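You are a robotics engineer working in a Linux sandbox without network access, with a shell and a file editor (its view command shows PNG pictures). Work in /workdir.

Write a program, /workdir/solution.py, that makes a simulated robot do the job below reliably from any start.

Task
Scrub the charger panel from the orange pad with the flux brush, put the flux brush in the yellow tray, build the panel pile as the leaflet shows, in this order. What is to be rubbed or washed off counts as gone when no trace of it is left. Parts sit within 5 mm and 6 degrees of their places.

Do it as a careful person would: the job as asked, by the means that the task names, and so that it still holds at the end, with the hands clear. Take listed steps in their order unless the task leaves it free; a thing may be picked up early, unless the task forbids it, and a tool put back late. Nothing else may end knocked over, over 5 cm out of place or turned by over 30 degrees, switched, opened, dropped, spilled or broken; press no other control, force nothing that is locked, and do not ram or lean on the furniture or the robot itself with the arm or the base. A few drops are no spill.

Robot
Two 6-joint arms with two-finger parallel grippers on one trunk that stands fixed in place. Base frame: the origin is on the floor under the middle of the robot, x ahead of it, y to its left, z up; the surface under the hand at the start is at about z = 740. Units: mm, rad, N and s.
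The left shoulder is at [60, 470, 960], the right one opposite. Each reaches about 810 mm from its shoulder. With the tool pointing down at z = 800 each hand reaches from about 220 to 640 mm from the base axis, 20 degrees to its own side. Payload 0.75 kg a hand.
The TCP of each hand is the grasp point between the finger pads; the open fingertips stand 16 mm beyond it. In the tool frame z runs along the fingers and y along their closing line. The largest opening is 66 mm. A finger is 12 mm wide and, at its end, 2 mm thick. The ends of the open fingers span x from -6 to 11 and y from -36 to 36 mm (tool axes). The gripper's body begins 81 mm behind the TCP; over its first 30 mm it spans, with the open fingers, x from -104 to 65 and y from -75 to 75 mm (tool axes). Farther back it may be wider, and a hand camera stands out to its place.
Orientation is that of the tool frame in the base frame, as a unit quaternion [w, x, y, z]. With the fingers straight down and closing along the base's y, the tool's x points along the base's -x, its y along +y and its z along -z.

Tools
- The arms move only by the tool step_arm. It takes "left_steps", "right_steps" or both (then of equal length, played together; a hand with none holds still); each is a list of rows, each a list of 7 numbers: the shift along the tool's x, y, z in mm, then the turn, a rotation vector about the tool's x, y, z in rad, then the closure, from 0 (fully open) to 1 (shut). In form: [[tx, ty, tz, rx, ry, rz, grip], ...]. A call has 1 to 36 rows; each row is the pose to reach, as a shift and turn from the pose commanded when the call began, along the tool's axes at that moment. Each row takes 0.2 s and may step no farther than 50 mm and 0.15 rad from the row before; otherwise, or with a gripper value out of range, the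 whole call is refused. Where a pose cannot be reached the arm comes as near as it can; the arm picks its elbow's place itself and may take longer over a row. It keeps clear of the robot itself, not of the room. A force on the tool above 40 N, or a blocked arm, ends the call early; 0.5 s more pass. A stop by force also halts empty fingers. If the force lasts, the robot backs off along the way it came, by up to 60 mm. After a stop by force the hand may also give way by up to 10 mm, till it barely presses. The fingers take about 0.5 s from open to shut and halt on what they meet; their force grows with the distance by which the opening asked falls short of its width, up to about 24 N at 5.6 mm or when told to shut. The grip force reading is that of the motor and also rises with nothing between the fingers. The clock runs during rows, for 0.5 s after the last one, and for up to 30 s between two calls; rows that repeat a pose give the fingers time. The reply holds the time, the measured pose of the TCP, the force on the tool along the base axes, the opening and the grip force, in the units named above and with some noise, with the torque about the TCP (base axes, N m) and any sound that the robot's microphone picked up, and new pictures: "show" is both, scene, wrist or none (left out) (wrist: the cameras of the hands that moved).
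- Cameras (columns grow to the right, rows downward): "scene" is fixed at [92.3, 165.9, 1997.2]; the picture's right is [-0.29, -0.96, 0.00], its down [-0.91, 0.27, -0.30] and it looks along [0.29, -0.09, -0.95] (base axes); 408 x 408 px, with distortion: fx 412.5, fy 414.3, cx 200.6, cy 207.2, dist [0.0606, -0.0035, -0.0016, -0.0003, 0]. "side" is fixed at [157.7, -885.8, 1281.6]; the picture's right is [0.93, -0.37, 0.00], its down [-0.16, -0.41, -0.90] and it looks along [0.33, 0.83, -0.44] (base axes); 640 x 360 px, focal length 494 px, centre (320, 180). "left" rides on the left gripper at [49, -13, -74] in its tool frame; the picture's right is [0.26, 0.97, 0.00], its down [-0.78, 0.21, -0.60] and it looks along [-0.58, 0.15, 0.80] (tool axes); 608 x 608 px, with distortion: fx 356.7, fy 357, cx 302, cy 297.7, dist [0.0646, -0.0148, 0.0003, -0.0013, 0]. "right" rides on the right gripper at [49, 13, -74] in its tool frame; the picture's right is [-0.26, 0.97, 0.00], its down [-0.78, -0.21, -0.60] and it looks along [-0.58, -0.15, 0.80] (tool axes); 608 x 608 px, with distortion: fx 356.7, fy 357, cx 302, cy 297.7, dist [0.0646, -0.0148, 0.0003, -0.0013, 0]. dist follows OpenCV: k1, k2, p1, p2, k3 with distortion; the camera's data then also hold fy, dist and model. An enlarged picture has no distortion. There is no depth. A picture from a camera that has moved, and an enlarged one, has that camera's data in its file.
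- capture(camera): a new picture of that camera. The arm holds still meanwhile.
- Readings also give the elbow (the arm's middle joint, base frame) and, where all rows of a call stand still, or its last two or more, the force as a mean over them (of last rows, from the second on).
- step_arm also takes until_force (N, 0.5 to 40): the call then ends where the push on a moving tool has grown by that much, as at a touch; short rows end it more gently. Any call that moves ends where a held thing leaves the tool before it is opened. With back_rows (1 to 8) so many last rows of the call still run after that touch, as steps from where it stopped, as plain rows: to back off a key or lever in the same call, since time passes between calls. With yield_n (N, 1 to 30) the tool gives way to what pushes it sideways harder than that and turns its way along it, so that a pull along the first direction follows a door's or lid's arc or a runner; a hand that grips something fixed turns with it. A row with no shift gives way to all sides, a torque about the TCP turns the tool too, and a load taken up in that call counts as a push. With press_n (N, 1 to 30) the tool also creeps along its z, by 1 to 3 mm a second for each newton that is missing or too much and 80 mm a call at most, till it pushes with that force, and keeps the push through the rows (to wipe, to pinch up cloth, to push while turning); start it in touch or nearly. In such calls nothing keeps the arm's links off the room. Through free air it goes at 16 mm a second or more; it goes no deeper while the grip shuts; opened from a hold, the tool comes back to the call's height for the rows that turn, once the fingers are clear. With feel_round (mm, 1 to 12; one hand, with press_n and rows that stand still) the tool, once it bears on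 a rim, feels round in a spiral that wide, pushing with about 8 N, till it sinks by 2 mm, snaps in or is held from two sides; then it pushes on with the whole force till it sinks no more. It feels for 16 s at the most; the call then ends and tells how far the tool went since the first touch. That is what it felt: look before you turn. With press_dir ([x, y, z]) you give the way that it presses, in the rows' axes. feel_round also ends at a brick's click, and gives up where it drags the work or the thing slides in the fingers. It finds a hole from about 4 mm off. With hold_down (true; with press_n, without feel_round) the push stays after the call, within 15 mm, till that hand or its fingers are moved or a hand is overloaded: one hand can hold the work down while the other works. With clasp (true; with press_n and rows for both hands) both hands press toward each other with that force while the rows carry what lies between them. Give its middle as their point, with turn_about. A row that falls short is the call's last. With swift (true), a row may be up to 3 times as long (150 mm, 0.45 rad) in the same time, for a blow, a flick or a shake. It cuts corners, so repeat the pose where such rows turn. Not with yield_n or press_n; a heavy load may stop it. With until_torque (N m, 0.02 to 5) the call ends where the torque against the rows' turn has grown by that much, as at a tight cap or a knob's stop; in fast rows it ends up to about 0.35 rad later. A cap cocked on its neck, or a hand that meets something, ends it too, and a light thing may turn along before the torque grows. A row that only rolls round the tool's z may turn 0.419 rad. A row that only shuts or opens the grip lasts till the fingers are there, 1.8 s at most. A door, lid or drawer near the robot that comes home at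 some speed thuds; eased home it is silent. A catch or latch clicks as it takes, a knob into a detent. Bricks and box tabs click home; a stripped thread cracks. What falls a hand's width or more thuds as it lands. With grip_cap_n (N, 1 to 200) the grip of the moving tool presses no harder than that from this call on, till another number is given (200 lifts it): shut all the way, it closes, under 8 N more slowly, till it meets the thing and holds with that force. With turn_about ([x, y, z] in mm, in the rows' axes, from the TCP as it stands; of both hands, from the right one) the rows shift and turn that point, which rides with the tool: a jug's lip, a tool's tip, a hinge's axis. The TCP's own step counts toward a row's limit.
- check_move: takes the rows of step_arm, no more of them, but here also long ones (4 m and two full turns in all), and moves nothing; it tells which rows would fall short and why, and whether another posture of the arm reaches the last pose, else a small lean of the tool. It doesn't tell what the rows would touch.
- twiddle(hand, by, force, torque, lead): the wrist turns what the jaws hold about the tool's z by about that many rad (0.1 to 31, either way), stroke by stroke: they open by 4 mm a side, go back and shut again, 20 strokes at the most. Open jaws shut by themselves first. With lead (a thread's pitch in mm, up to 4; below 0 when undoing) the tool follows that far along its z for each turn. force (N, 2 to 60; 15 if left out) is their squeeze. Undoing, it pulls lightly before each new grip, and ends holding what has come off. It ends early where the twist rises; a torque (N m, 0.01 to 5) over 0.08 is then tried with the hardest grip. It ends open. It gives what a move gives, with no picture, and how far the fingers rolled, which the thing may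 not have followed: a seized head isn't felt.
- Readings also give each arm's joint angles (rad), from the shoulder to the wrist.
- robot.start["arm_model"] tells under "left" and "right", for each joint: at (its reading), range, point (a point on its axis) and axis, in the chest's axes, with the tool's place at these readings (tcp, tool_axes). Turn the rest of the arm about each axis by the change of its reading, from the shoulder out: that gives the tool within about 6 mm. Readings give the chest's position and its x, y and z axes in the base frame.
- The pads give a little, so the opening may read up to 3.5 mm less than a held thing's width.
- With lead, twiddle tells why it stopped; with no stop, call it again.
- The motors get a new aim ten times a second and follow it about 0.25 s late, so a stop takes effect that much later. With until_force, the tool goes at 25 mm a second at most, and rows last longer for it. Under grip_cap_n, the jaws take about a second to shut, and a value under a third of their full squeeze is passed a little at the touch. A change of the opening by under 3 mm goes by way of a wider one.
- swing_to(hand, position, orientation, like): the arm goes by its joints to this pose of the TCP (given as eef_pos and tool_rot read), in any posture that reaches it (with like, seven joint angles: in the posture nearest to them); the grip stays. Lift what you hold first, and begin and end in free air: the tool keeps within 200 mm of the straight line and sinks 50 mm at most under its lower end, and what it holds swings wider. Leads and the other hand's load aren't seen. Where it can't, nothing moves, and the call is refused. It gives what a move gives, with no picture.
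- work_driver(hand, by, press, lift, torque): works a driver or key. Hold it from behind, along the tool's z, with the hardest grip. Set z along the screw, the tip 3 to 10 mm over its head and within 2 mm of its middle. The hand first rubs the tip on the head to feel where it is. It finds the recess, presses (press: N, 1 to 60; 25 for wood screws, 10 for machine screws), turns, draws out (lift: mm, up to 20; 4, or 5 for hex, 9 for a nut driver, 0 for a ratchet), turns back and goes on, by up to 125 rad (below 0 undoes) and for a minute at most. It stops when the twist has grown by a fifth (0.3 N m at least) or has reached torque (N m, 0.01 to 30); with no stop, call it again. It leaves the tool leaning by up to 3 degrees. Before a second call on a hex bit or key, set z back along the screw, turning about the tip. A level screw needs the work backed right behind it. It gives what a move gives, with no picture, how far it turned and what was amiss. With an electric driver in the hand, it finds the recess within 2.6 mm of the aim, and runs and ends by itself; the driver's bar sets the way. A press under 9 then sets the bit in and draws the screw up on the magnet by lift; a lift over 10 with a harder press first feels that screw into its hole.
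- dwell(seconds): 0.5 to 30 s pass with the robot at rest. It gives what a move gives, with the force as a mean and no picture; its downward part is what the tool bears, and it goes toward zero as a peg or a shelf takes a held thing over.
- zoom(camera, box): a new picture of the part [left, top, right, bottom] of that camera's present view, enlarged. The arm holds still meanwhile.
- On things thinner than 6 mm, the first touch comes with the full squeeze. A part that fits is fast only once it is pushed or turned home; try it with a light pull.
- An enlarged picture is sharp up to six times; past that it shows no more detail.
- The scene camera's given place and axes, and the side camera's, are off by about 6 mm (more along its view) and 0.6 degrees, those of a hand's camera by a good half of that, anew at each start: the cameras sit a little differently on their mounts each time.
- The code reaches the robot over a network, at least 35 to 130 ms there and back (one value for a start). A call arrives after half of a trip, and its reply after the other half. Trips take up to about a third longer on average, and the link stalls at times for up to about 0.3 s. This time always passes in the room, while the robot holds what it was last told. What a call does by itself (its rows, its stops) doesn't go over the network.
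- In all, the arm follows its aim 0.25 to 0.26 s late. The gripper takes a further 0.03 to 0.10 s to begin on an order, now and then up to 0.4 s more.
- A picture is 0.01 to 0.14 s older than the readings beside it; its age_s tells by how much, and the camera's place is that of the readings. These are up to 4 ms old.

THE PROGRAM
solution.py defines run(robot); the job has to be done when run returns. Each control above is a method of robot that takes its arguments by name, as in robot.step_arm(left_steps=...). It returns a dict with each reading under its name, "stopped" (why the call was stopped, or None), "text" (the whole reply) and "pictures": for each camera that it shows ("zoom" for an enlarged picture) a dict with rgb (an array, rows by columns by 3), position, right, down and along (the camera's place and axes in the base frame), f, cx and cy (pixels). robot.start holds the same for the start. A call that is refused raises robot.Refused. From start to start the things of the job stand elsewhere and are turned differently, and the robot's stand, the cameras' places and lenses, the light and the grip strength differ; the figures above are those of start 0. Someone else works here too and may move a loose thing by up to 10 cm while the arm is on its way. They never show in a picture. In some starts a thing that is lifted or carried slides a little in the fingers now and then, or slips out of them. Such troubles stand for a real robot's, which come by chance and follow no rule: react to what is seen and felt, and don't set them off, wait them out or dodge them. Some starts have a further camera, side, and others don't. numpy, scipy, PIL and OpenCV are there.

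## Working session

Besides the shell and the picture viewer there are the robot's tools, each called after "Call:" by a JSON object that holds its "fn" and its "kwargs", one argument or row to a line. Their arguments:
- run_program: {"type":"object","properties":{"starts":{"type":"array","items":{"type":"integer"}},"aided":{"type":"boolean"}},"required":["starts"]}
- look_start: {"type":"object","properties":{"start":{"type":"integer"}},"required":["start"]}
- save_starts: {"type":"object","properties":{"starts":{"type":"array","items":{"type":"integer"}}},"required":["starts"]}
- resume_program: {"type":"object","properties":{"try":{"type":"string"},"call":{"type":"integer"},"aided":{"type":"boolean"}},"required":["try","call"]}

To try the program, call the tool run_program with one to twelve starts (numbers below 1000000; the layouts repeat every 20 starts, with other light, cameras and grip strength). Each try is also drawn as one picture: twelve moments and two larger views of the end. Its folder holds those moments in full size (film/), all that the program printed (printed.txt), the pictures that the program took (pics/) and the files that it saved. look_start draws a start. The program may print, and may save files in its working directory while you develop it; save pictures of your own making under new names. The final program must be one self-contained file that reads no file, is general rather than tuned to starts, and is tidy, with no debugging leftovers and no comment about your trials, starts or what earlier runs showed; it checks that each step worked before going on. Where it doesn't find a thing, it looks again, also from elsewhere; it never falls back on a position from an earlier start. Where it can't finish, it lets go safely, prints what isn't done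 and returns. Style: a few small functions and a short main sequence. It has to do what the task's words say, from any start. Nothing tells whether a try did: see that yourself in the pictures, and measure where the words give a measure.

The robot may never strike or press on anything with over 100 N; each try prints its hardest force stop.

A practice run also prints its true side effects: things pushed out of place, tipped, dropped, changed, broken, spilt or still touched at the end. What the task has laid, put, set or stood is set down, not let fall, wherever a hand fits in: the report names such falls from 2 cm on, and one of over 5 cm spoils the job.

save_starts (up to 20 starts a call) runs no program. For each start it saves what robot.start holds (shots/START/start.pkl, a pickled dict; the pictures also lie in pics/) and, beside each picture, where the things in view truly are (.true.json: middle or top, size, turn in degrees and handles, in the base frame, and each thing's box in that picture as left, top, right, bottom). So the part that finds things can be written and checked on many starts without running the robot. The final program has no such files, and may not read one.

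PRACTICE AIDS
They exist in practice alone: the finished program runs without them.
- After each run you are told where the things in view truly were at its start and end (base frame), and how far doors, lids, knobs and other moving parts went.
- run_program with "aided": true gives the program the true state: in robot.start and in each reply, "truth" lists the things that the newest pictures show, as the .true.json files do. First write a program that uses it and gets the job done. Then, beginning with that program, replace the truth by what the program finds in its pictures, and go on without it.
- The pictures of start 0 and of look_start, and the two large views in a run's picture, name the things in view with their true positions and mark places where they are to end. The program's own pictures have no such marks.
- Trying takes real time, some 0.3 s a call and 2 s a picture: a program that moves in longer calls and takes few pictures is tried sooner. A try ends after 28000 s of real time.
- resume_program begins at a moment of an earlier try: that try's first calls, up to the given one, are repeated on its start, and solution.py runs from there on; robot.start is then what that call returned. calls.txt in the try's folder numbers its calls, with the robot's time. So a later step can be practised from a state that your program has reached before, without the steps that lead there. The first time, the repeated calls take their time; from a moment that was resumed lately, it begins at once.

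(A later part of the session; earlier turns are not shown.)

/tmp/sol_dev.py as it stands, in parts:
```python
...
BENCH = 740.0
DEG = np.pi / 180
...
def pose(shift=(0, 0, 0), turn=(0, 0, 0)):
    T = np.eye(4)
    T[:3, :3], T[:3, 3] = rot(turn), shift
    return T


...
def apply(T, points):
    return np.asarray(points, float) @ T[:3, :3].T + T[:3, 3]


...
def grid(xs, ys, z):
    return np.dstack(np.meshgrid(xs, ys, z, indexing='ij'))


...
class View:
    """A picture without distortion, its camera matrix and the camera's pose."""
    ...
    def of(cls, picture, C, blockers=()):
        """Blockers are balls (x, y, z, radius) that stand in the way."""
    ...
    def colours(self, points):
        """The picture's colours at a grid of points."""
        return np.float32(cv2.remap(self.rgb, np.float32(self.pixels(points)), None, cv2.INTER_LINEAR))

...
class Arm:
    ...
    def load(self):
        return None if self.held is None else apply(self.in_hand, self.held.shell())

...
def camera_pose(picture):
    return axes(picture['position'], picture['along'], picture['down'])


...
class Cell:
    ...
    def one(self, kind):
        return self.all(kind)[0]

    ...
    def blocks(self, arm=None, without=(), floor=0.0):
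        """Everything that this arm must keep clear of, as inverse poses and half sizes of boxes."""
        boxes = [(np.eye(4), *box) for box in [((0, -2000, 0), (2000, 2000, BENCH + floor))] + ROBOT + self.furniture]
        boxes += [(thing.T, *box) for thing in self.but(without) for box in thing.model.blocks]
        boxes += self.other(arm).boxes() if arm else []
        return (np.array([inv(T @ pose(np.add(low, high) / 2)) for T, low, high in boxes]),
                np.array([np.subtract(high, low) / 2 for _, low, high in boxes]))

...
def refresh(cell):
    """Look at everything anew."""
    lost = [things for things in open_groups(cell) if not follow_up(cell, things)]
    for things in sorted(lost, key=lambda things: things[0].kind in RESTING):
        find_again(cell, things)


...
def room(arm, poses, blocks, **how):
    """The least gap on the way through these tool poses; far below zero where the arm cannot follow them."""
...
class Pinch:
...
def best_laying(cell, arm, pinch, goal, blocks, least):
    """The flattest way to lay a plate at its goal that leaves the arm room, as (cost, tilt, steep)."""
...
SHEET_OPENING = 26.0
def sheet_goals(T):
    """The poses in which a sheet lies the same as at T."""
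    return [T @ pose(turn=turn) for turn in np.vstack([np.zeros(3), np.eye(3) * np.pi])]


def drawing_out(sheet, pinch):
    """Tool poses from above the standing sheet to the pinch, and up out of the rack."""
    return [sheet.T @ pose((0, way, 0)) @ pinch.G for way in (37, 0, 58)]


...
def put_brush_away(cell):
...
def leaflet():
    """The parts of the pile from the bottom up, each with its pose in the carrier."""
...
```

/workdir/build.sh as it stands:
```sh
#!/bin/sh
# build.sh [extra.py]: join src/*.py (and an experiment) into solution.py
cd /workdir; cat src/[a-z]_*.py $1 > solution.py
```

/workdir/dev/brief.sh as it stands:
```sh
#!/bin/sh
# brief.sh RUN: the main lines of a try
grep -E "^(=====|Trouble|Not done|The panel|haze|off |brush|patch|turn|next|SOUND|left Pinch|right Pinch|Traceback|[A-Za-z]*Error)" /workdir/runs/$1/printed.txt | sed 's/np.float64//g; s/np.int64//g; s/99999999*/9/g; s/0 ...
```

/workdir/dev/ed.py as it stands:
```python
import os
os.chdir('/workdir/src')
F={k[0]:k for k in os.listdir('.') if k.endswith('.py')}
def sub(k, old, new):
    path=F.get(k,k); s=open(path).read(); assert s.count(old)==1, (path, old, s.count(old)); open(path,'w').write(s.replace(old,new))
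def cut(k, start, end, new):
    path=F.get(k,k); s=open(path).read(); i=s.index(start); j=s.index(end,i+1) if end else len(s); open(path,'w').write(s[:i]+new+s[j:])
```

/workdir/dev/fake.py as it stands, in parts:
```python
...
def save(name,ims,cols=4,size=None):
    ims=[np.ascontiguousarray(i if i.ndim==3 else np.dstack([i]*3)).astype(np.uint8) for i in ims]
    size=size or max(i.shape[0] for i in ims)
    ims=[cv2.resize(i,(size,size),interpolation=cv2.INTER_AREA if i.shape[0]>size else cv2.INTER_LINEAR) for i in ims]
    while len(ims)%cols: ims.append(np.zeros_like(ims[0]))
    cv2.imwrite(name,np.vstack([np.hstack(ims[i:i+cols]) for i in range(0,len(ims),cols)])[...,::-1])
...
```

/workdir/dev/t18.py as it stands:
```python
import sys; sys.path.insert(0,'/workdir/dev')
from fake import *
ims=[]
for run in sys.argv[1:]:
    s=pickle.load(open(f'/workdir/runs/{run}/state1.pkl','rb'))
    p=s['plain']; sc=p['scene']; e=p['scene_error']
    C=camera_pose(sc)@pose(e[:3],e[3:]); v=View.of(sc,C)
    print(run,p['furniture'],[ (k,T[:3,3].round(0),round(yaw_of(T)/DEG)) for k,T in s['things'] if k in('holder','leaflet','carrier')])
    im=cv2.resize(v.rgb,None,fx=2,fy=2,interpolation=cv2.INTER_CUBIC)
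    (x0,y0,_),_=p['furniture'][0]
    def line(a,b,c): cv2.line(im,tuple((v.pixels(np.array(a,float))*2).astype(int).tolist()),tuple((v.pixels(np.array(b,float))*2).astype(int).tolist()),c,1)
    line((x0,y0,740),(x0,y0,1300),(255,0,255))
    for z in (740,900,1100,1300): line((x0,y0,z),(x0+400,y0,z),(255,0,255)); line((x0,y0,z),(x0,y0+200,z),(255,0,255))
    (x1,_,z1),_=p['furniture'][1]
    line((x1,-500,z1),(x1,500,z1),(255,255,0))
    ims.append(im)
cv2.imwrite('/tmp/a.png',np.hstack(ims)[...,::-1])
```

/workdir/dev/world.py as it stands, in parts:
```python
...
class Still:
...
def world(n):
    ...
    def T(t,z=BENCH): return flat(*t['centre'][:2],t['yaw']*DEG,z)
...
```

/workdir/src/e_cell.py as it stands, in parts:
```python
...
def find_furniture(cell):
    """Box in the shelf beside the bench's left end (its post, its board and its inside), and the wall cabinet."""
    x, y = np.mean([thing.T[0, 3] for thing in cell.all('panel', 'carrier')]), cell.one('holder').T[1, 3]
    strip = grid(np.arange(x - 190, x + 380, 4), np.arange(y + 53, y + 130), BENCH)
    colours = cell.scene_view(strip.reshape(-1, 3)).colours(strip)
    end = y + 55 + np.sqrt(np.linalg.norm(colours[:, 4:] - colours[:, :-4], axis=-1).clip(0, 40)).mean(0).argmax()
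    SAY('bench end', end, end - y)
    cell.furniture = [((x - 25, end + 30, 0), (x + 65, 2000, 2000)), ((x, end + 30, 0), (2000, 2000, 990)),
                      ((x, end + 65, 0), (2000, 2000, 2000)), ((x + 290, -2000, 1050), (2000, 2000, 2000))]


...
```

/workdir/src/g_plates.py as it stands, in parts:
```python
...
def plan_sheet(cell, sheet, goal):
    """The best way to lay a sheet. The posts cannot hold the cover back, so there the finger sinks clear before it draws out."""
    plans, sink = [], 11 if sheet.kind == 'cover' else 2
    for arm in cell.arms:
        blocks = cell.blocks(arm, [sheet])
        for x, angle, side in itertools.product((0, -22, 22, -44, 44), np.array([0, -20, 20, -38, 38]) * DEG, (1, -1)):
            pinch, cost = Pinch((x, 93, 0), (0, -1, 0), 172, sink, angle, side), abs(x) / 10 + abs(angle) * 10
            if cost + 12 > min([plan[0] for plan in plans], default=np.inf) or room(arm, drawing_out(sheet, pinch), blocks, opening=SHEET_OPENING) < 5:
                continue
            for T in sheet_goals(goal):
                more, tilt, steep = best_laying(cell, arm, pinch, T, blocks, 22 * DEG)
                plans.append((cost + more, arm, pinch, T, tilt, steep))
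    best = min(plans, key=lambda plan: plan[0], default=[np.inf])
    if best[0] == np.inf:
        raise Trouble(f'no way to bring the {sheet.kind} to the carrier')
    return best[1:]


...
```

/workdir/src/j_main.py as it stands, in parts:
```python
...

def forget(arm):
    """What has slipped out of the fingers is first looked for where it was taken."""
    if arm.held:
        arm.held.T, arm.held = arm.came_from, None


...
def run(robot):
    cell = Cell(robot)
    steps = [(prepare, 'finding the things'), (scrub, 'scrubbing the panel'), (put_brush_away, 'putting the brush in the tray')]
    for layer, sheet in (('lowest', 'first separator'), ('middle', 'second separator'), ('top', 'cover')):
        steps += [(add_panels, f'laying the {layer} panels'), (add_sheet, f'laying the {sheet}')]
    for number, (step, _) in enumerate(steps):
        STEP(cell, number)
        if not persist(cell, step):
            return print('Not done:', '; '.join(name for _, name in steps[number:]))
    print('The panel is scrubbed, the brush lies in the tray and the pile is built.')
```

View /tmp/a.png

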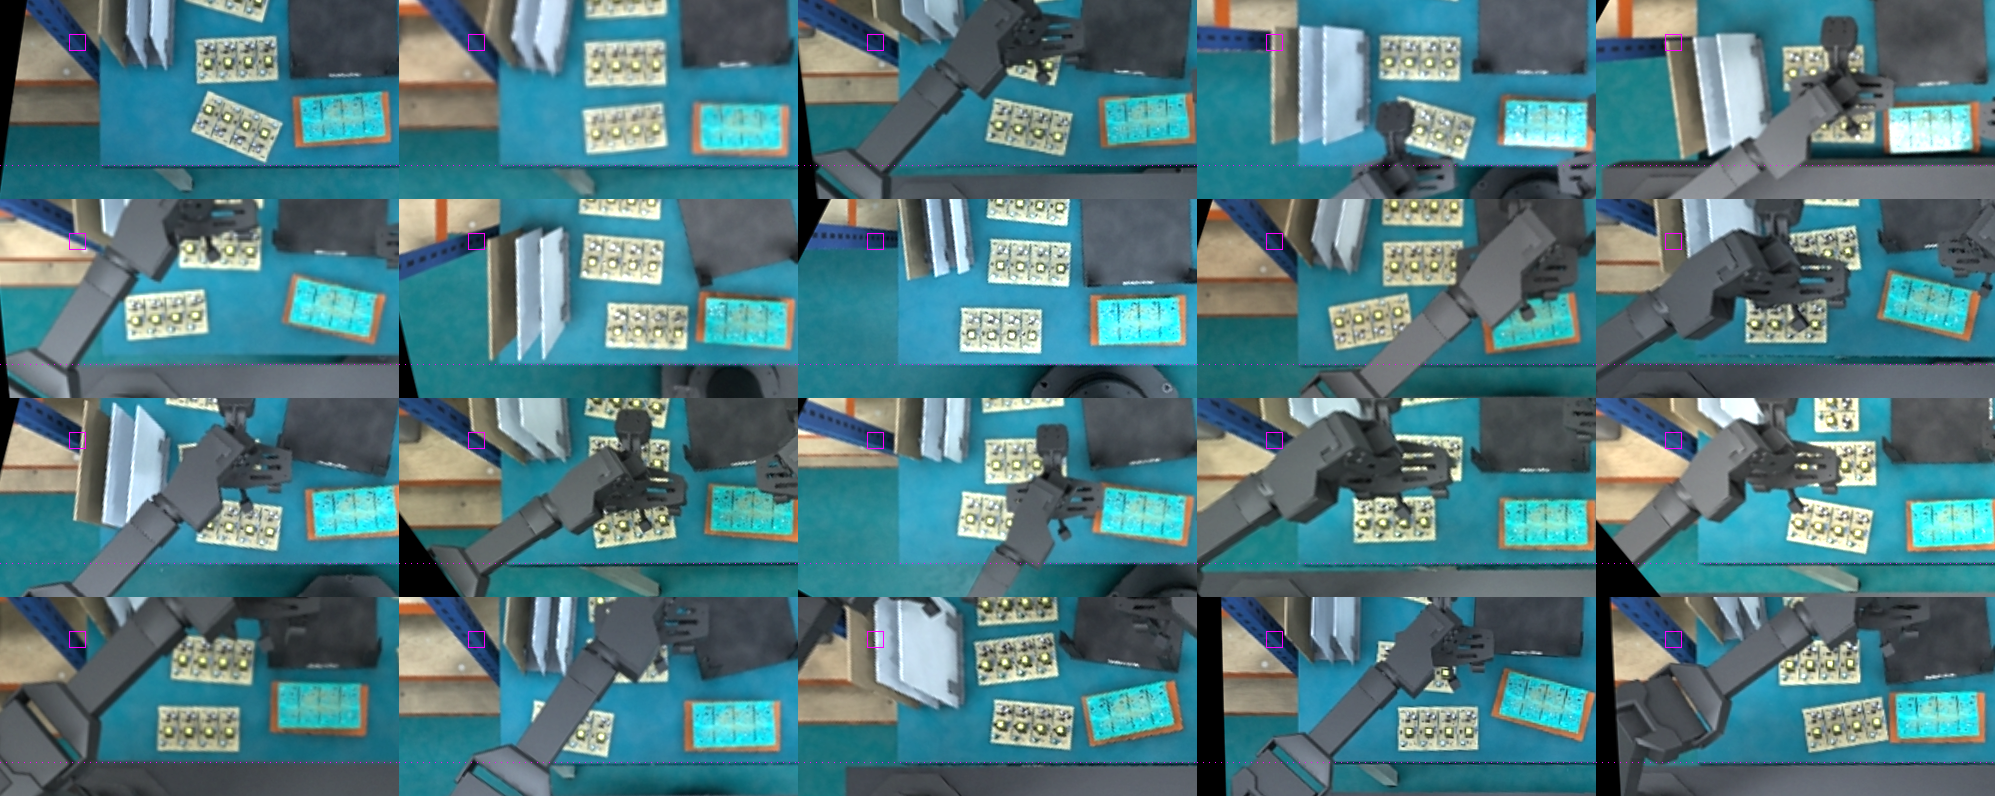

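```bash
cd /workdir/dev; python - <<'E' | grep -v "bench end"
import sys; sys.path.insert(0,'/workdir/dev')
from world import *
c=world(11); s=c.one('cover'); arm=c.arms[0]
c.things=[t for t in c.things if t.kind not in('separator','panel')]
goal=c.one('carrier').T@list(leaflet())[-1][1]
print(c.furniture)
for x,angle,side in itertools.product((0,-22,22,-44,44),np.array([0,-10,10,-20,20,-38,38])*DEG,(1,-1)):
    p=Pinch((x,93,0),(0,-1,0),172,11,angle,side)
    b=c.blocks(arm,[s]); r=room(arm,drawing_out(s,p),b,opening=26)
    f,c.furniture=c.furniture,[]; r0=room(arm,drawing_out(s,p),c.blocks(arm,[s]),opening=26); c.furniture=f
    if r0>0: print(x,round(angle/DEG),side,round(r,1),round(r0,1),'rail',apply(drawing_out(s,p)[1],(0,0,-94)).round(),min(best_laying(c,arm,p,T,b,22*DEG)[0] for T in sheet_goals(goal)))
E
```

```text
[((np.float64(495.57142857142856), np.float64(439.09743798960704), 0), (np.float64(585.5714285714286), 2000, 2000)), ((np.float64(520.5714285714286), np.float64(439.09743798960704), 0), (2000, 2000, 990)), ((np.float64(520.5714285714286), np.float64(474.09743798960704), 0), (2000, 2000, 2000)), ((np.float64(810.5714285714286), -2000, 1050), (2000, 2000, 2000))]
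0 0 1 -11.6 5.1 rail [ 592.  375. 1027.] inf
0 0 -1 -11.9 9.2 rail [ 596.  375. 1027.] inf
0 10 1 -12.1 5.6 rail [ 572.  373. 1025.] inf
0 10 -1 -10.7 21.1 rail [ 577.  374. 1026.] inf
0 20 1 -11.0 6.5 rail [ 554.  372. 1020.] 19.794567236246564
0 20 -1 -11.4 29.5 rail [ 559.  373. 1021.] 13.999999999999998
0 38 1 -8.9 10.8 rail [ 524.  370. 1002.] 10.666666666666666
0 38 -1 -9.2 21.4 rail [ 528.  370. 1005.] 10.666666666666666
-22 0 1 -12.0 5.3 rail [ 570.  373. 1027.] inf
-22 0 -1 -10.4 16.7 rail [ 575.  374. 1027.] inf
-22 10 1 -10.7 5.9 rail [ 551.  372. 1025.] 24.605647943526492
-22 10 -1 -11.1 25.9 rail [ 555.  372. 1026.] 15.280301290284127
-22 20 1 -9.5 6.9 rail [ 532.  371. 1020.] 10.666666666666666
-22 20 -1 -9.8 33.2 rail [ 537.  371. 1021.] 11.518303655155075
-22 38 1 -7.4 11.7 rail [ 503.  369. 1002.] 20.06868333047354
-22 38 -1 -7.7 20.1 rail [ 506.  369. 1005.] 12.333333333333334
22 10 1 -11.9 5.3 rail [ 594.  375. 1025.] inf
22 10 -1 -12.1 15.2 rail [ 599.  375. 1026.] inf
22 20 1 -11.6 6.1 rail [ 576.  374. 1020.] 27.462435197540692
22 20 -1 -11.1 25.2 rail [ 581.  374. 1021.] 25.633137714497767
22 38 1 -10.5 10.0 rail [ 546.  372. 1002.] 11.52282068693434
22 38 -1 -10.8 23.1 rail [ 550.  372. 1005.] 12.333333333333334
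-44 0 1 -10.5 5.5 rail [ 548.  372. 1027.] inf
-44 0 -1 -10.8 22.3 rail [ 553.  372. 1027.] inf
-44 -10 1 -11.9 5.2 rail [ 567.  373. 1026.] inf
-44 -10 -1 -12.0 12.4 rail [ 572.  373. 1025.] inf
-44 10 1 -9.2 6.2 rail [ 529.  370. 1025.] 14.879675602512664
-44 10 -1 -9.6 30.0 rail [ 534.  371. 1026.] 12.333333333333334
-44 20 1 -8.0 7.3 rail [ 510.  369. 1020.] 14.847186198700252
-44 20 -1 -8.3 36.7 rail [ 515.  369. 1021.] 10.666666666666666
-44 38 1 -3.0 12.6 rail [ 481.  367. 1002.] inf
-44 38 -1 -6.1 19.0 rail [ 485.  367. 1005.] inf
44 10 -1 6.6 6.6 rail [ 621.  377. 1026.] inf
44 20 1 -11.9 5.7 rail [ 598.  375. 1020.] inf
44 20 -1 -11.2 20.3 rail [ 603.  376. 1021.] inf
44 38 1 -12.0 9.2 rail [ 568.  373. 1002.] 15.174449098350015
44 38 -1 -11.7 25.1 rail [ 572.  373. 1005.] 13.999999999999998
```

```bash
cd /workdir; grep -A8 "step 8" runs/034_start51/printed.txt | cut -c1-200; awk '$1>1085 && $1<1106' runs/034_start51/log.txt | cut -c1-200; python dev/t18.py 034_start51 034_start46 | cut -c1-50; python - <<'E'
import sys; sys.path.insert(0,'/workdir/dev')
from world import *
ims=[]
for run,n in (('034_start51',11),('034_start46',6)):
    s=pickle.load(open(f'/workdir/runs/{run}/state8.pkl','rb'))
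    p=s['plain']; sc=p['scene']; e=p['scene_error']
    v=View.of(sc,camera_pose(sc)@pose(e[:3],e[3:]))
    print([(k,T[:3,3].round()) for k,T in s['things'] if k in('holder','cover')])
    im=np.uint8(np.clip(v.colours(grid(np.arange(800,100,-1.),np.arange(900,200,-1.),BENCH))*1.4,0,255))
    for k in range(0,700,100): im[k,::4]=255; im[::4,k]=255
    ims.append(im)
save('/tmp/a.png',ims,2)
E
```

```text
===== step 8 t=1085.7 calls=559 cpu=211 wall=19:56:50
left Pinch(point=(0, 93, 0), inward=(0, -1, 0), span=172, sink=11, angle=np.float64(0.3490658503988659), side=-1) 20.0 22.0
look 148 cover 16/16 [ 0.9  0.1  0.1 -0.3 -0.1  0.1]
at sheet t=1099 off [ 0.7  0.1  0.6 -0.1 -0.2  0.1] F [-3.9, 1.2, 1.4]
width 2.8
look 149 carrier 19/20 [ 0.3 -0.7 -0.   0.  -0.   0. ]
look 150 cover 27/30 [ 2.3 -0.1 -1.6  0.6 -0.   0.1]
above t=1115 off [-0.6 -0.  -0.6  0.   0.3 -0. ] F [1.1, -1.9, -8.2]
down t=1117 off [ 0.1 -1.   3.2 -0.7  0.   0.1] F [-4.7, 9.6, 4.3]
1085.7 step_arm right n=20 pos=[12.9, -341.6, 1055.2] q=[1.824, -0.824, 0.0, 2.241, 0.068, 1.628, 0.658] F=[-1.4, 6.2, 4.3] w=30.8 []
1091.0 step_arm left n=19 pos=[587.3, 377.2, 992.2] q=[0.204, 0.407, 0.0, 1.267, -0.086, 1.147, 0.342] F=[-15.0, 2.8, -3.9] w=25.8 []
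1092.5 step_arm left n=3 pos=[590.6, 376.8, 970.4] q=[0.204, 0.424, 0.0, 1.312, -0.091, 1.075, 0.354] F=[2.6, -0.7, 5.1] w=25.8 []
1093.5 step_arm left n=2 pos=[590.5, 376.0, 965.4] q=[0.202, 0.424, 0.0, 1.332, -0.084, 1.052, 0.356] F=[14.7, -2.1, 2.6] w=25.8 []
1094.5 step_arm left n=2 pos=[589.6, 376.4, 967.2] q=[0.202, 0.424, 0.0, 1.325, -0.082, 1.065, 0.356] F=[-6.2, 1.5, -5.1] w=25.8 []
1095.6 step_arm left n=2 pos=[591.1, 375.2, 969.4] q=[0.202, 0.424, 0.0, 1.319, -0.079, 1.063, 0.356] F=[-2.7, 0.8, -1.9] w=25.8 []
1097.4 step_arm left n=6 pos=[593.2, 374.6, 933.3] q=[0.206, 0.459, 0.0, 1.388, -0.093, 0.956, 0.368] F=[2.6, -0.4, 5.1] w=25.8 []
1098.4 step_arm left n=2 pos=[592.0, 376.4, 933.8] q=[0.202, 0.45, 0.0, 1.4, -0.093, 0.948, 0.368] F=[18.2, -3.5, -1.0] w=25.8 []
1099.4 step_arm left n=2 pos=[591.8, 376.4, 932.2] q=[0.202, 0.454, 0.0, 1.4, -0.093, 0.948, 0.368] F=[-3.9, 1.2, 1.4] w=25.8 []
1100.6 step_arm left n=2 pos=[591.7, 376.4, 931.5] q=[0.202, 0.456, 0.0, 1.398, -0.093, 0.951, 0.368] F=[-13.2, 2.6, 0.1] w=2.8 []
1103.4 step_arm left n=11 pos=[590.3, 376.6, 988.4] q=[0.202, 0.414, 0.0, 1.269, -0.082, 1.127, 0.347] F=[0.8, 0.0, -7.3] w=2.8 []
034_start51 [((np.float64(521.3338265052107), np.f
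034_start46 [((np.float64(516.8089389506539), np.f
[('holder', array([597., 336., 740.])), ('cover', array([594., 376., 838.]))]
[('holder', array([484., 427., 740.])), ('cover', array([484., 467., 838.]))]
```

View /tmp/a.png

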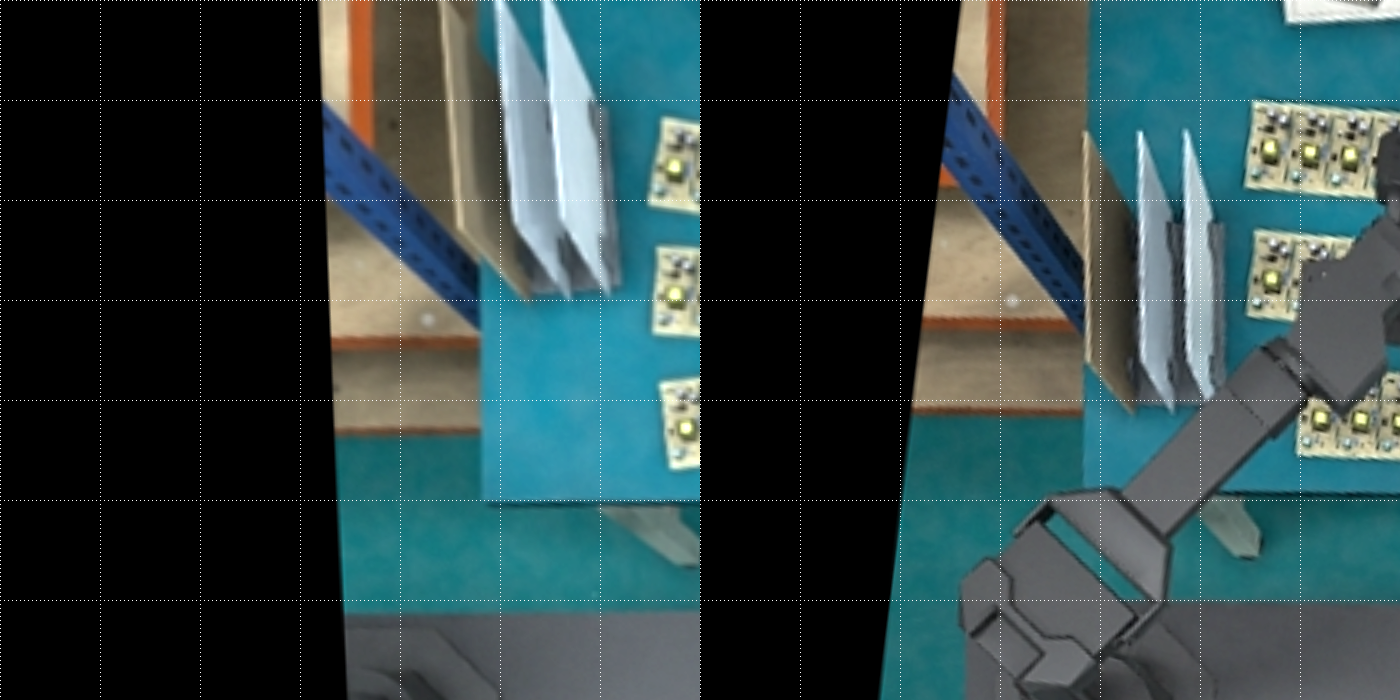

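```bash
cd /workdir/dev; python - <<'E'
from ed import *
sub('e',"((x - 25, end + 30, 0), (x + 65, 2000, 2000))","((x - 15, end + 30, 0), (x + 60, 2000, 2000))")
sub('g',"""            pinch, cost = Pinch((x, 93, 0), (0, -1, 0), 172, sink, angle, side), abs(x) / 10 + abs(angle) * 10
            if cost + 12 > min([plan[0] for plan in plans], default=np.inf) or room(arm, drawing_out(sheet, pinch), blocks, opening=SHEET_OPENING) < 5:
                continue
""","""            pinch = Pinch((x, 93, 0), (0, -1, 0), 172, sink, angle, side)
            cost = abs(x) / 10 + abs(angle) * 10 + 2 * max(8 - room(arm, drawing_out(sheet, pinch), blocks, opening=SHEET_OPENING), 0)
            if cost + 12 > min([plan[0] for plan in plans] + [200]):
                continue
""")
sub('j',"""    for number, (step, _) in enumerate(steps):""","""    steps.append((last_look, 'checking that all has stayed in its place'))
    for number, (step, _) in enumerate(steps):""")
sub('j',"""def forget(arm):""","""def last_look(cell):
    refresh(cell)
    put_brush_away(cell)


def forget(arm):""")
E
(python t10.py 0 1 2 3 4 5 6 7 8 9 > /tmp/o1 2>&1 &  sleep 3; python t10.py 10 11 12 13 14 15 16 17 18 19 > /tmp/o2 2>&1; wait); cat /tmp/o1 /tmp/o2 | grep -v bench | sed 's/ [LRF][^ ]*//g'; cd ..; ./build.sh dev/debug.py
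```

```text
0 <l x0 a0 20,34> <l x0 a0 15,22> <l x0 a0 10,22> 14s
1 <l x0 a0 20,28> <l x0 a0 15,22> <l x0 a0 10,22> 72s
2 <l x0 a0 20,28> <l x0 a0 15,22> <l x0 a0 15,22> 17s
3 <l x-44 a0 20,28> <l x0 a-20 15,22> <l x0 a-20 10,22> 74s
4 <l x0 a0 25,37> <l x0 a0 20,28> <l x0 a0 15,22> 24s
5 <l x0 a0 20,28> <l x0 a0 15,22> <l x0 a-20 10,22> 14s
6 <l x-22 a0 20,28> <l x-22 a0 15,22> <l x0 a0 20,22> 101s
7 <l x0 a0 20,34> <l x0 a0 15,22> <l x0 a0 10,22> 11s
8 <l x0 a0 20,28> <l x0 a0 15,22> <l x0 a0 10,22> 12s
9 <l x0 a0 20,28> <l x0 a0 20,22> <l x-22 a20 10,22> 16s
10 <l x0 a0 20,28> <l x0 a0 15,22> <l x0 a0 10,22> 18s
11 <l x-22 a20 20,22> <l x-22 a20 15,22> <l x-22 a20 10,22> 79s
12 <l x0 a0 20,28> <l x0 a0 15,22> <l x0 a0 10,22> 18s
13 <l x0 a0 20,28> <l x0 a0 15,22> <l x0 a0 15,22> 17s
14 <l x0 a0 20,28> <l x0 a0 15,22> <l x0 a0 10,22> 19s
15 <l x0 a0 20,34> <l x0 a0 15,22> <l x0 a0 15,22> 24s
16 <l x0 a0 15,22> <l x0 a0 10,22> <l x0 a0 10,22> 12s
17 <l x0 a0 20,28> <l x0 a0 15,22> <l x0 a20 10,22> 15s
18 <l x0 a0 20,28> <l x0 a0 15,22> <l x22 a0 10,22> 10s
19 <l x-22 a0 25,31> <l x-22 a0 20,22> <l x-22 a0 15,22> 19s
```

```bash
cd /workdir; ./build.sh dev/debug.py; python -c "import ast;ast.parse(open('solution.py').read());print('ok')"; ls runs | tail -4; grep -n "last_look\|find_furniture" solution.py
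```

```text
ok
034_start39
034_start46
034_start50
034_start51
866:def find_furniture(cell):
893:    find_furniture(cell)
1049:    find_furniture(cell)
1816:def last_look(cell):
1891:    steps.append((last_look, 'checking that all has stayed in its place'))
```

Call:
{"fn": "run_program", "kwargs": {
  "starts": [40,41,42,27,28,29]
}}

```text
start 40: the simulator could not run this start; take another

start 41: the simulator could not run this start; take another

start 42: the program ran to its end; ended at 801 s after 452 calls; force stops 0; side effects: none; picture: runs/035_start42/film.png
truly, at the start (base frame, mm): flux brush middle [251.0, -192.0, 747.0], turned 90.0 degrees; charger panel middle [286.0, 70.0, 754.0], turned 94.0 degrees; yellow tray top [493.0, -335.0, 744.0], turned -90.0 degrees; panel carrier middle [480.0, 93.0, 778.0], turned -96.0 degrees; charger panel middle [390.0, -156.0, 749.0], turned -88.0 degrees; charger panel middle [563.0, -167.0, 749.0], turned -85.0 degrees; separator sheet middle [547.0, 447.0, 838.0], turned 5.0 degrees; charger panel middle [275.0, 306.0, 749.0], turned -102.0 degrees; charger panel middle [419.0, 322.0, 749.0], turned -104.0 degrees; separator sheet middle [544.0, 487.0, 838.0], turned 5.0 degrees; charger panel middle [565.0, 318.0, 749.0], turned -82.0 degrees; cardboard cover middle [540.0, 530.0, 838.0], turned 5.0 degrees; orange pad middle [286.0, 70.0, 742.0], turned -88.0 degrees; yellow tray middle [493.0, -335.0, 750.0], turned -90.0 degrees; leaflet middle [749.0, 123.0, 873.0], turned -87.0 degrees; sheet holder middle [544.0, 490.0, 762.0], turned -85.0 degrees
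truly, at the end (base frame, mm): flux brush middle [499.0, -334.0, 751.0], turned 177.0 degrees; charger panel middle [435.0, 97.0, 796.0], turned -96.0 degrees; yellow tray top [493.0, -335.0, 744.0], turned -90.0 degrees; panel carrier middle [480.0, 93.0, 778.0], turned -96.0 degrees; charger panel middle [434.0, 96.0, 775.0], turned -96.0 degrees; charger panel middle [523.0, 90.0, 796.0], turned -96.0 degrees; separator sheet middle [480.0, 92.0, 765.0], turned 84.0 degrees; charger panel middle [525.0, 87.0, 755.0], turned -96.0 degrees; charger panel middle [436.0, 97.0, 755.0], turned -96.0 degrees; separator sheet middle [479.0, 93.0, 785.0], turned -96.0 degrees; charger panel middle [526.0, 87.0, 775.0], turned -96.0 degrees; cardboard cover middle [479.0, 94.0, 807.0], turned -96.0 degrees
truly, parts that move: bottom left small parts cabinet drawer slides from 0 (shut) to 125 (open) mm: 0 at the start, 0 to 0 on the way, 0 at the end; bottom second small parts cabinet drawer slides from 0 (shut) to 125 (open) mm: 0 at the start, 0 to 0 on the way, 0 at the end; bottom third small parts cabinet drawer slides from 0 (shut) to 125 (open) mm: 0 at the start, 0 to 0 on the way, 0 at the end; bottom right small parts cabinet drawer slides from 0 (shut) to 125 (open) mm: 0 at the start, 0 to 0 on the way, 0 at the end; third left small parts cabinet drawer slides from 0 (shut) to 125 (open) mm: 0 at the start, 0 to 0 on the way, 0 at the end; second left small parts cabinet drawer slides from 0 (shut) to 125 (open) mm: 0 at the start, 0 to 0 on the way, 0 at the end; top left small parts cabinet drawer slides from 0 (shut) to 125 (open) mm: 0 at the start, 0 to 0 on the way, 0 at the end
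107 panel 79/79 [ 0. -0. -0. -0.  0. -0.]
off panel [-1.11 43.72 46.4  -0.   -0.   -0.12]
next move [288.9  65.6 745.   -0.   -0.    1.6] ['left', 3, '']
look 108 panel 71/74 [-0.8 -1.   0.7  0.   0.9  0. ]
look 109 panel 43/46 [ 0.   0.4 -0.1 -0.1  0.2 -0.1]
landed t=726 off [0.6 0.4 0.1 0.1 0.3 0.1] F [-3.4, 6.9, 4.3]
   then t=726 off [0.6 0.4 0.1 0.1 0.3 0.1] F [-3.4, 6.9, 4.3]
width 22.9
look 110 panel 18/18 [ 0.7 -0.6  1.4  0.1 -0.9  0.4]
look 111 carrier 22/22 [ 0.  -0.1  0.  -0.  -0.   0. ]
look 112 panel 18/19 [-0.   0.1 -0.2 -0.  -0.2  0.1]
look 113 panel 28/28 [-2.7  2.2 -0.   0.  -0.   0. ]
look 114 panel 28/28 [ 1.  -0.1 -0.   0.  -0.  -0. ]
over goal t=747 off [-0.2 -0.3  0.3 -0.1  0.  -0.2] F [3.4, -4.1, -1.4]
landed t=748 off [-0.1 -0.3  1.6 -0.1  0.  -0.2] F [-0.3, 0.6, 4.0]
   then t=748 off [-0.1 -0.3  1.6 -0.1  0.  -0.2] F [-0.3, 0.6, 4.0]
look 115 carrier 35/35 [-0. -0.  0.  0.  0.  0.]
off carrier [ 0.  0.  0.  0. -0.  0.]
look 116 panel 79/79 [ 0.2 -0.4 -0.  -0.   0.  -0.2]
off panel [  0.32 -44.77  46.4   -0.    -0.    -0.2 ]
look 117 panel 79/79 [-0.1 -0.  -0.  -0.   0.   0. ]
off panel [-1.1  43.63 46.4  -0.   -0.   -0.12]
===== step 8 t=757.5 calls=423 cpu=80 wall=21:15:13
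left Pinch(point=(0, 93, 0), inward=(0, -1, 0), span=172, sink=11, angle=np.float64(0.0), side=-1) 14.999999999999998 22.0
look 118 cover 15/16 [ 1.   0.2  0.1 -0.1  0.   0. ]
at sheet t=766 off [-0.5  0.9 -1.4 -0.   0.1  0.1] F [1.0, 0.7, 5.0]
width 2.9
look 119 carrier 21/21 [ 0.1 -0.3 -0.   0.  -0.  -0. ]
look 120 cover 31/32 [ 0.1 -0.1  0.   0.1 -0.3  0.1]
above t=784 off [ 0.6 -1.3  0.4  0.1 -0.1 -0.1] F [-2.4, 6.6, 5.9]
down t=786 off [-0.   0.1 -2.1  0.7  0.1 -0.1] F [-0.8, 3.3, 4.2]
down t=787 off [ 0.6 -0.4  0.7  0.3 -0.2  0.1] F [-2.2, 5.5, 5.8]
low t=790 off [ 0.8  0.6 -0.3  0.3 -0.3  0.1] F [-0.8, 0.0, -6.8]
snap 121
free t=792 off [ 1.2  2.8 -1.2  0.4 -0.3  0.4] F [1.3, -2.1, 3.2]
look 122 carrier 25/25 [0.  0.1 0.  0.  0.  0. ]
off carrier [ 0.  0.  0.  0. -0.  0.]
look 123 cover 31/34 [-0.1  0.8 -0.  -0.   0.  -0.4]
off cover [ -0.71  -0.15  66.6  180.    -0.66   0.  ]
===== step 9 t=798.5 calls=447 cpu=83 wall=21:16:04
look 124 carrier 24/25 [-0.  0.  0.  0.  0.  0.]
look 125 holder 17/18 [ 0.8  1.4 -0.  -0.   0.   0.5]
look 126 tray 28/28 [-0.1  0.  -0.   0.   0.   0. ]
look 127 pad 28/28 [ 0.8 -0.3 -0.  -0.   0.  -1.2]
look 128 brush 44/44 [-0.1 -0.  -0.   0.   0.  -0. ]
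The panel is scrubbed, the brush lies in the tray and the pile is built.

start 27: the program ran to its end; ended at 589 s after 280 calls; force stops 0; side effects: none; picture: runs/035_start27/film.png
truly, at the start (base frame, mm): flux brush middle [362.0, -289.0, 747.0], turned 92.0 degrees; charger panel middle [388.0, -10.0, 754.0], turned 92.0 degrees; yellow tray top [582.0, -428.0, 744.0], turned -102.0 degrees; panel carrier middle [560.0, -7.0, 778.0], turned -88.0 degrees; charger panel middle [478.0, -248.0, 749.0], turned -93.0 degrees; charger panel middle [624.0, -229.0, 749.0], turned -97.0 degrees; separator sheet middle [586.0, 335.0, 838.0], turned 7.0 degrees; charger panel middle [367.0, 263.0, 749.0], turned -91.0 degrees; charger panel middle [502.0, 206.0, 749.0], turned -93.0 degrees; separator sheet middle [582.0, 375.0, 838.0], turned 7.0 degrees; charger panel middle [626.0, 207.0, 749.0], turned -96.0 degrees; cardboard cover middle [576.0, 418.0, 838.0], turned 7.0 degrees; orange pad middle [388.0, -10.0, 742.0], turned -90.0 degrees; parts bin middle [755.0, 950.0, 1010.0], turned -90.0 degrees
truly, at the end (base frame, mm): flux brush middle [583.0, -429.0, 751.0], turned 165.0 degrees; charger panel middle [388.0, -10.0, 754.0], turned -90.0 degrees; yellow tray top [582.0, -428.0, 744.0], turned -102.0 degrees; panel carrier middle [591.0, -11.0, 778.0], turned -89.0 degrees; charger panel middle [478.0, -248.0, 749.0], turned -92.0 degrees; charger panel middle [624.0, -229.0, 749.0], turned -97.0 degrees; separator sheet middle [586.0, 335.0, 838.0], turned 7.0 degrees; charger panel middle [367.0, 263.0, 749.0], turned -91.0 degrees; charger panel middle [502.0, 206.0, 749.0], turned -93.0 degrees; separator sheet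 middle [582.0, 375.0, 838.0], turned 7.0 degrees; charger panel middle [626.0, 207.0, 749.0], turned -96.0 degrees; cardboard cover middle [576.0, 418.0, 838.0], turned 7.0 degrees
truly, parts that move: bottom left small parts cabinet drawer slides from 0 (shut) to 125 (open) mm: 0 at the start, 0 to 0 on the way, 0 at the end; bottom right small parts cabinet drawer slides from 0 (shut) to 125 (open) mm: 0 at the start, 0 to 0 on the way, 0 at the end; bottom second small parts cabinet drawer slides from 0 (shut) to 125 (open) mm: 0 at the start, 0 to 0 on the way, 0 at the end
.  0.  0. -0. -0. -0.]
Trouble: no way to bring a panel to the carrier.
look 67 carrier 45/46 [-0. -0.  0. -0. -0.  0.]
look 68 holder 100/103 [-0. -0.  0. -0. -0. -0.]
look 69 tray 24/28 [-0.  0. -0.  0.  0.  0.]
look 70 pad 28/28 [-0.2  0.1 -0.   0.   0.   0. ]
look 71 panel 75/79 [ 0.  0. -0.  0.  0.  0.]
look 72 panel 79/79 [ 0.  0. -0.  0. -0.  0.]
look 73 panel 79/79 [ 0.6  1.7  0.  -0.  -0.   0.2]
look 74 panel 78/78 [ 0.  0. -0.  0. -0.  0.]
look 75 panel 79/79 [-0. -0.  0. -0. -0. -0.]
look 76 panel 78/78 [-0.  0. -0.  0. -0. -0.]
look 77 brush 31/44 [-0.2  0.2 -0.  -0.   0.  -0.2]
Trouble: no way to bring a panel to the carrier.
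look 78 carrier 45/46 [ 0.  0.  0. -0. -0. -0.]
look 79 holder 100/103 [ 0. -0.  0. -0. -0. -0.]
look 80 tray 24/28 [-0.  -0.1 -0.   0.   0.   0. ]
look 81 pad 28/28 [ 0. -0. -0.  0.  0.  0.]
look 82 panel 75/79 [ 0.  0. -0.  0.  0.  0.]
look 83 panel 79/79 [ 0. -0. -0.  0. -0. -0.]
look 84 panel 79/79 [-0.  0.  0. -0. -0.  0.]
look 85 panel 78/78 [-0. -0. -0.  0. -0. -0.]
look 86 panel 79/79 [ 0. -0.  0. -0. -0. -0.]
look 87 panel 78/78 [-0. -0. -0.  0. -0. -0.]
look 88 brush 30/44 [-0.  -0.1 -0.  -0.   0.  -0. ]
Trouble: no way to bring a panel to the carrier.
look 89 carrier 45/46 [-0. -0.  0. -0. -0.  0.]
look 90 holder 100/103 [ 0. -0.  0. -0. -0. -0.]
look 91 tray 24/28 [ 0.1  0.1 -0.   0.   0.  -0. ]
look 92 pad 28/28 [-0. -0. -0.  0.  0. -0.]
look 93 panel 75/79 [ 0. -0. -0.  0.  0.  0.]
look 94 panel 79/79 [-0.  0. -0.  0. -0.  0.]
look 95 panel 79/79 [ 0.  0.  0. -0. -0. -0.]
look 96 panel 78/78 [ 0.  0. -0.  0. -0.  0.]
look 97 panel 79/79 [-0.  0.  0. -0. -0.  0.]
look 98 panel 78/78 [ 0.  0. -0.  0. -0.  0.]
look 99 brush 30/44 [-0.  0. -0. -0.  0.  0.]
Trouble: no way to bring a panel to the carrier.
look 100 carrier 45/46 [ 0.  0.  0. -0. -0. -0.]
look 101 holder 100/103 [-0.  0.  0. -0. -0. -0.]
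look 102 tray 24/28 [-0.  0. -0.  0.  0.  0.]
look 103 pad 28/28 [ 0.  0. -0.  0.  0.  0.]
look 104 panel 75/79 [-0.  0. -0.  0.  0.  0.]
look 105 panel 79/79 [ 0. -0. -0.  0. -0. -0.]
look 106 panel 79/79 [ 0. -0.  0. -0. -0.  0.]
look 107 panel 78/78 [-0. -0. -0.  0. -0. -0.]
look 108 panel 79/79 [ 0. -0.  0. -0. -0. -0.]
look 109 panel 78/78 [-0. -0. -0.  0. -0. -0.]
look 110 brush 31/44 [-0.  0. -0. -0.  0. -0.]
Not done: laying the lowest panels; laying the first separator; laying the middle panels; laying the second separator; laying the top panels; laying the cover; checking that all has stayed in its place

start 28: the simulator could not run this start; take another

start 29: the program ran to its end; ended at 852 s after 509 calls; force stops 0; side effects: none; picture: runs/035_start29/film.png
truly, at the start (base frame, mm): flux brush middle [247.0, -269.0, 747.0], turned 90.0 degrees; charger panel middle [300.0, 2.0, 754.0], turned 78.0 degrees; yellow tray top [482.0, -450.0, 744.0], turned -83.0 degrees; panel carrier middle [517.0, -7.0, 778.0], turned -82.0 degrees; charger panel middle [356.0, -273.0, 749.0], turned -88.0 degrees; charger panel middle [482.0, -275.0, 749.0], turned -96.0 degrees; separator sheet middle [434.0, 345.0, 838.0], turned 6.0 degrees; charger panel middle [268.0, 287.0, 749.0], turned -90.0 degrees; charger panel middle [404.0, 223.0, 749.0], turned -82.0 degrees; separator sheet middle [430.0, 385.0, 838.0], turned 6.0 degrees; charger panel middle [543.0, 222.0, 749.0], turned -92.0 degrees; cardboard cover middle [425.0, 428.0, 838.0], turned 6.0 degrees; orange pad middle [300.0, 2.0, 742.0], turned -104.0 degrees
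truly, at the end (base frame, mm): flux brush middle [483.0, -452.0, 751.0], turned -177.0 degrees; charger panel middle [471.0, -10.0, 799.0], turned -83.0 degrees; yellow tray top [482.0, -450.0, 744.0], turned -83.0 degrees; panel carrier middle [517.0, -7.0, 778.0], turned -82.0 degrees; charger panel middle [474.0, -12.0, 777.0], turned -82.0 degrees; charger panel middle [562.0, -2.0, 755.0], turned -83.0 degrees; separator sheet middle [518.0, -8.0, 765.0], turned -83.0 degrees; charger panel middle [561.0, -1.0, 796.0], turned -83.0 degrees; charger panel middle [559.0, -2.0, 775.0], turned -82.0 degrees; separator sheet middle [518.0, -8.0, 787.0], turned -83.0 degrees; charger panel middle [472.0, -15.0, 755.0], turned -83.0 degrees; cardboard cover middle [518.0, -7.0, 808.0], turned -82.0 degrees
truly, parts that move: bottom left small parts cabinet drawer slides from 0 (shut) to 125 (open) mm: 0 at the start, 0 to 0 on the way, 0 at the end; bottom second small parts cabinet drawer slides from 0 (shut) to 125 (open) mm: 0 at the start, 0 to 0 on the way, 0 at the end; bottom right small parts cabinet drawer slides from 0 (shut) to 125 (open) mm: 0 at the start, 0 to 0 on the way, 0 at the end
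0.  0. -0.]
off panel [-0.15 45.5  46.4  -0.    0.   -0.23]
next move [300.   -6.8 745.   -0.    0.    1.3] ['right', 6, '']
look 141 panel 58/65 [ 3.7 -0.8  1.3 -0.5  0.1  0.3]
look 142 panel 31/34 [ 0.7  0.5 -0.4 -0.3 -0.1 -0. ]
landed t=780 off [-0.3 -0.5  0.  -0.1 -0.1 -0.1] F [-11.2, -22.1, 4.0]
   then t=780 off [-0.3 -0.5  0.  -0.1 -0.1 -0.1] F [-11.2, -22.1, 4.0]
width 22.9
look 143 panel 19/21 [-0.4 -1.1  0.2  0.3  0.1  0.1]
look 144 carrier 25/27 [-0.1  0.6  0.  -0.   0.   0. ]
look 145 panel 20/22 [-0.2  0.1 -0.6  0.   1.4  0.2]
look 146 panel 45/45 [ 0.7 -0.3 -0.  -0.  -0.  -0.6]
look 147 panel 42/42 [ 0.1  0.5  0.   0.  -0.   0.1]
over goal t=800 off [ 0.5 -0.1 -0.2 -0.1 -0.1  0.1] F [11.4, 11.4, -4.8]
landed t=801 off [-0.4  0.4  0.6  0.2 -0.1  0.1] F [0.4, -0.8, 3.0]
   then t=801 off [-0.4  0.4  0.6  0.2 -0.1  0.1] F [0.4, -0.8, 3.0]
look 148 carrier 33/35 [-0.  0.  0. -0. -0. -0.]
off carrier [-0. -0. -0.  0. -0. -0.]
look 149 panel 79/79 [ 0.9  3.2 -0.  -0.   0.  -0.1]
off panel [ -3.03 -43.72  46.4   -0.    -0.    -0.09]
look 150 panel 79/79 [-0.1 -0.  -0.  -0.   0.  -0. ]
off panel [-0.14 45.39 46.4  -0.    0.   -0.25]
===== step 8 t=810.5 calls=482 cpu=105 wall=21:17:12
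left Pinch(point=(0, 93, 0), inward=(0, -1, 0), span=172, sink=11, angle=np.float64(0.6632251157578453), side=-1) 10.0 22.0
look 151 cover 13/13 [-2.3 -0.6 -0.4  0.1  0.1  0.2]
at sheet t=818 off [-0.6 -0.2  0.5  0.   0.1 -0. ] F [0.3, -0.8, 5.5]
width 2.8
look 152 carrier 15/20 [-0.3 -0.6 -0.  -0.  -0.   0.3]
look 153 cover 30/30 [ 2.5  2.9 -0.2  0.6  0.3  2.8]
above t=835 off [ 0.   0.4 -0.7  0.2 -0.1 -0. ] F [-0.7, 1.5, -1.4]
down t=837 off [-2.1 -0.5 -1.3  0.1 -0.2 -0.4] F [-4.1, 6.8, 6.0]
down t=838 off [-1.7 -0.5 -0.  -0.  -0.3 -0.4] F [-3.8, 7.9, 6.2]
low t=841 off [-1.3  0.3 -0.4 -0.2  0.3 -0.1] F [0.4, -1.8, -9.0]
snap 154
free t=843 off [ 0.1 -0.7  0.8 -0.1 -0.3 -0.2] F [0.6, 0.2, 5.1]
look 155 carrier 33/35 [-0.1  0.5  0.   0.   0.   0.1]
off carrier [ 0.  0.  0. -0.  0. -0.]
look 156 cover 30/34 [ 0.9  0.2  0.  -0.  -0.   0.1]
off cover [   0.41    0.92   66.6  -180.      0.07   -0.  ]
===== step 9 t=850.7 calls=504 cpu=107 wall=21:18:13
look 157 carrier 33/35 [ 0.1 -0.   0.   0.   0.  -0. ]
look 158 holder 17/18 [-0.4 -0.4 -0.  -0.   0.   0. ]
look 159 tray 25/27 [ 0. -0. -0.  0.  0. -0.]
look 160 pad 28/28 [-0.2  0.1 -0.   0.   0.  -0. ]
look 161 brush 43/44 [-0. -0. -0. -0.  0. -0.]
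The panel is scrubbed, the brush lies in the tray and the pile is built.
```

```bash
cd /workdir; for r in 035_start40 035_start41 035_start28 035_start29 035_start27; do echo "=== $r $(stat -c %y runs/$r/printed.txt | cut -c12-19)"; dev/brief.sh $r 200 | grep -E "^(===== step (1|3|9)|Trouble|Not done|The panel|haze|Trace)" | head -12; grep "bench end" runs/$r/printed.txt; done
```

```text
=== 035_start40 21:17:25
===== step 1 t=111.0 calls=48 cpu=28 wall=21:01:03
haze [1.54 1.99 1.59]
===== step 3 t=341.2 calls=161 cpu=36 wall=21:06:07
===== step 9 t=837.2 calls=486 cpu=85 wall=21:17:19
The panel is scrubbed, the brush lies in the tray and the pile is built.
bench end 518.9323332438564 97.0
bench end 520.6953517154304 96.0
=== 035_start41 21:23:06
===== step 1 t=119.7 calls=48 cpu=30 wall=21:00:38
haze [1.33 1.67 1.6 ]
===== step 3 t=359.3 calls=170 cpu=38 wall=21:05:52
Trouble: the panel has slipped out of the fingers.
Trouble: the carrier is not where it was.
===== step 9 t=1103.5 calls=672 cpu=104 wall=21:23:00
The panel is scrubbed, the brush lies in the tray and the pile is built.
bench end 524.8197256046402 89.0
bench end 514.7132043134178 89.0
=== 035_start28 21:16:15
===== step 1 t=120.2 calls=47 cpu=30 wall=21:00:38
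haze [2. 1.42 1.5 ]
===== step 3 t=335.8 calls=154 cpu=38 wall=21:05:24
===== step 9 t=807.7 calls=461 cpu=79 wall=21:16:10
The panel is scrubbed, the brush lies in the tray and the pile is built.
bench end 585.1391552275569 89.0
bench end 575.3313981904025 90.00000000000006
=== 035_start29 21:18:18
Trouble: the left hand could not be calibrated.
===== step 1 t=160.1 calls=78 cpu=46 wall=21:01:41
haze [1.27 1.63 1.42]
===== step 3 t=380.8 calls=190 cpu=55 wall=21:06:47
Trouble: the carrier is not where it was.
Trouble: the left arm stopped: stopped in row 8 (left hand): the held thing left the tool; the commanded pose is now the measured one.
===== step 9 t=850.7 calls=504 cpu=107 wall=21:18:13
The panel is scrubbed, the brush lies in the tray and the pile is built.
bench end 440.5475570287404 75.0
bench end 441.32984846184246 74.0
bench end 462.4726211806762 79.0
=== 035_start27 21:12:58
===== step 1 t=114.7 calls=48 cpu=29 wall=21:00:35
haze [1.53 2.24 1.56]
===== step 3 t=344.0 calls=158 cpu=38 wall=21:05:36
Trouble: the carrier is not where it was.
Trouble: no way to bring a panel to the carrier.
Trouble: no way to bring a panel to the carrier.
Trouble: no way to bring a panel to the carrier.
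Trouble: no way to bring a panel to the carrier.
Not done: laying the lowest panels; laying the first separator; laying the middle panels; laying the second separator; laying the top panels; laying the cover; checking that all has stayed in its plac
bench end 466.02387413918467 90.0
bench end 471.1398422935648 89.0
```

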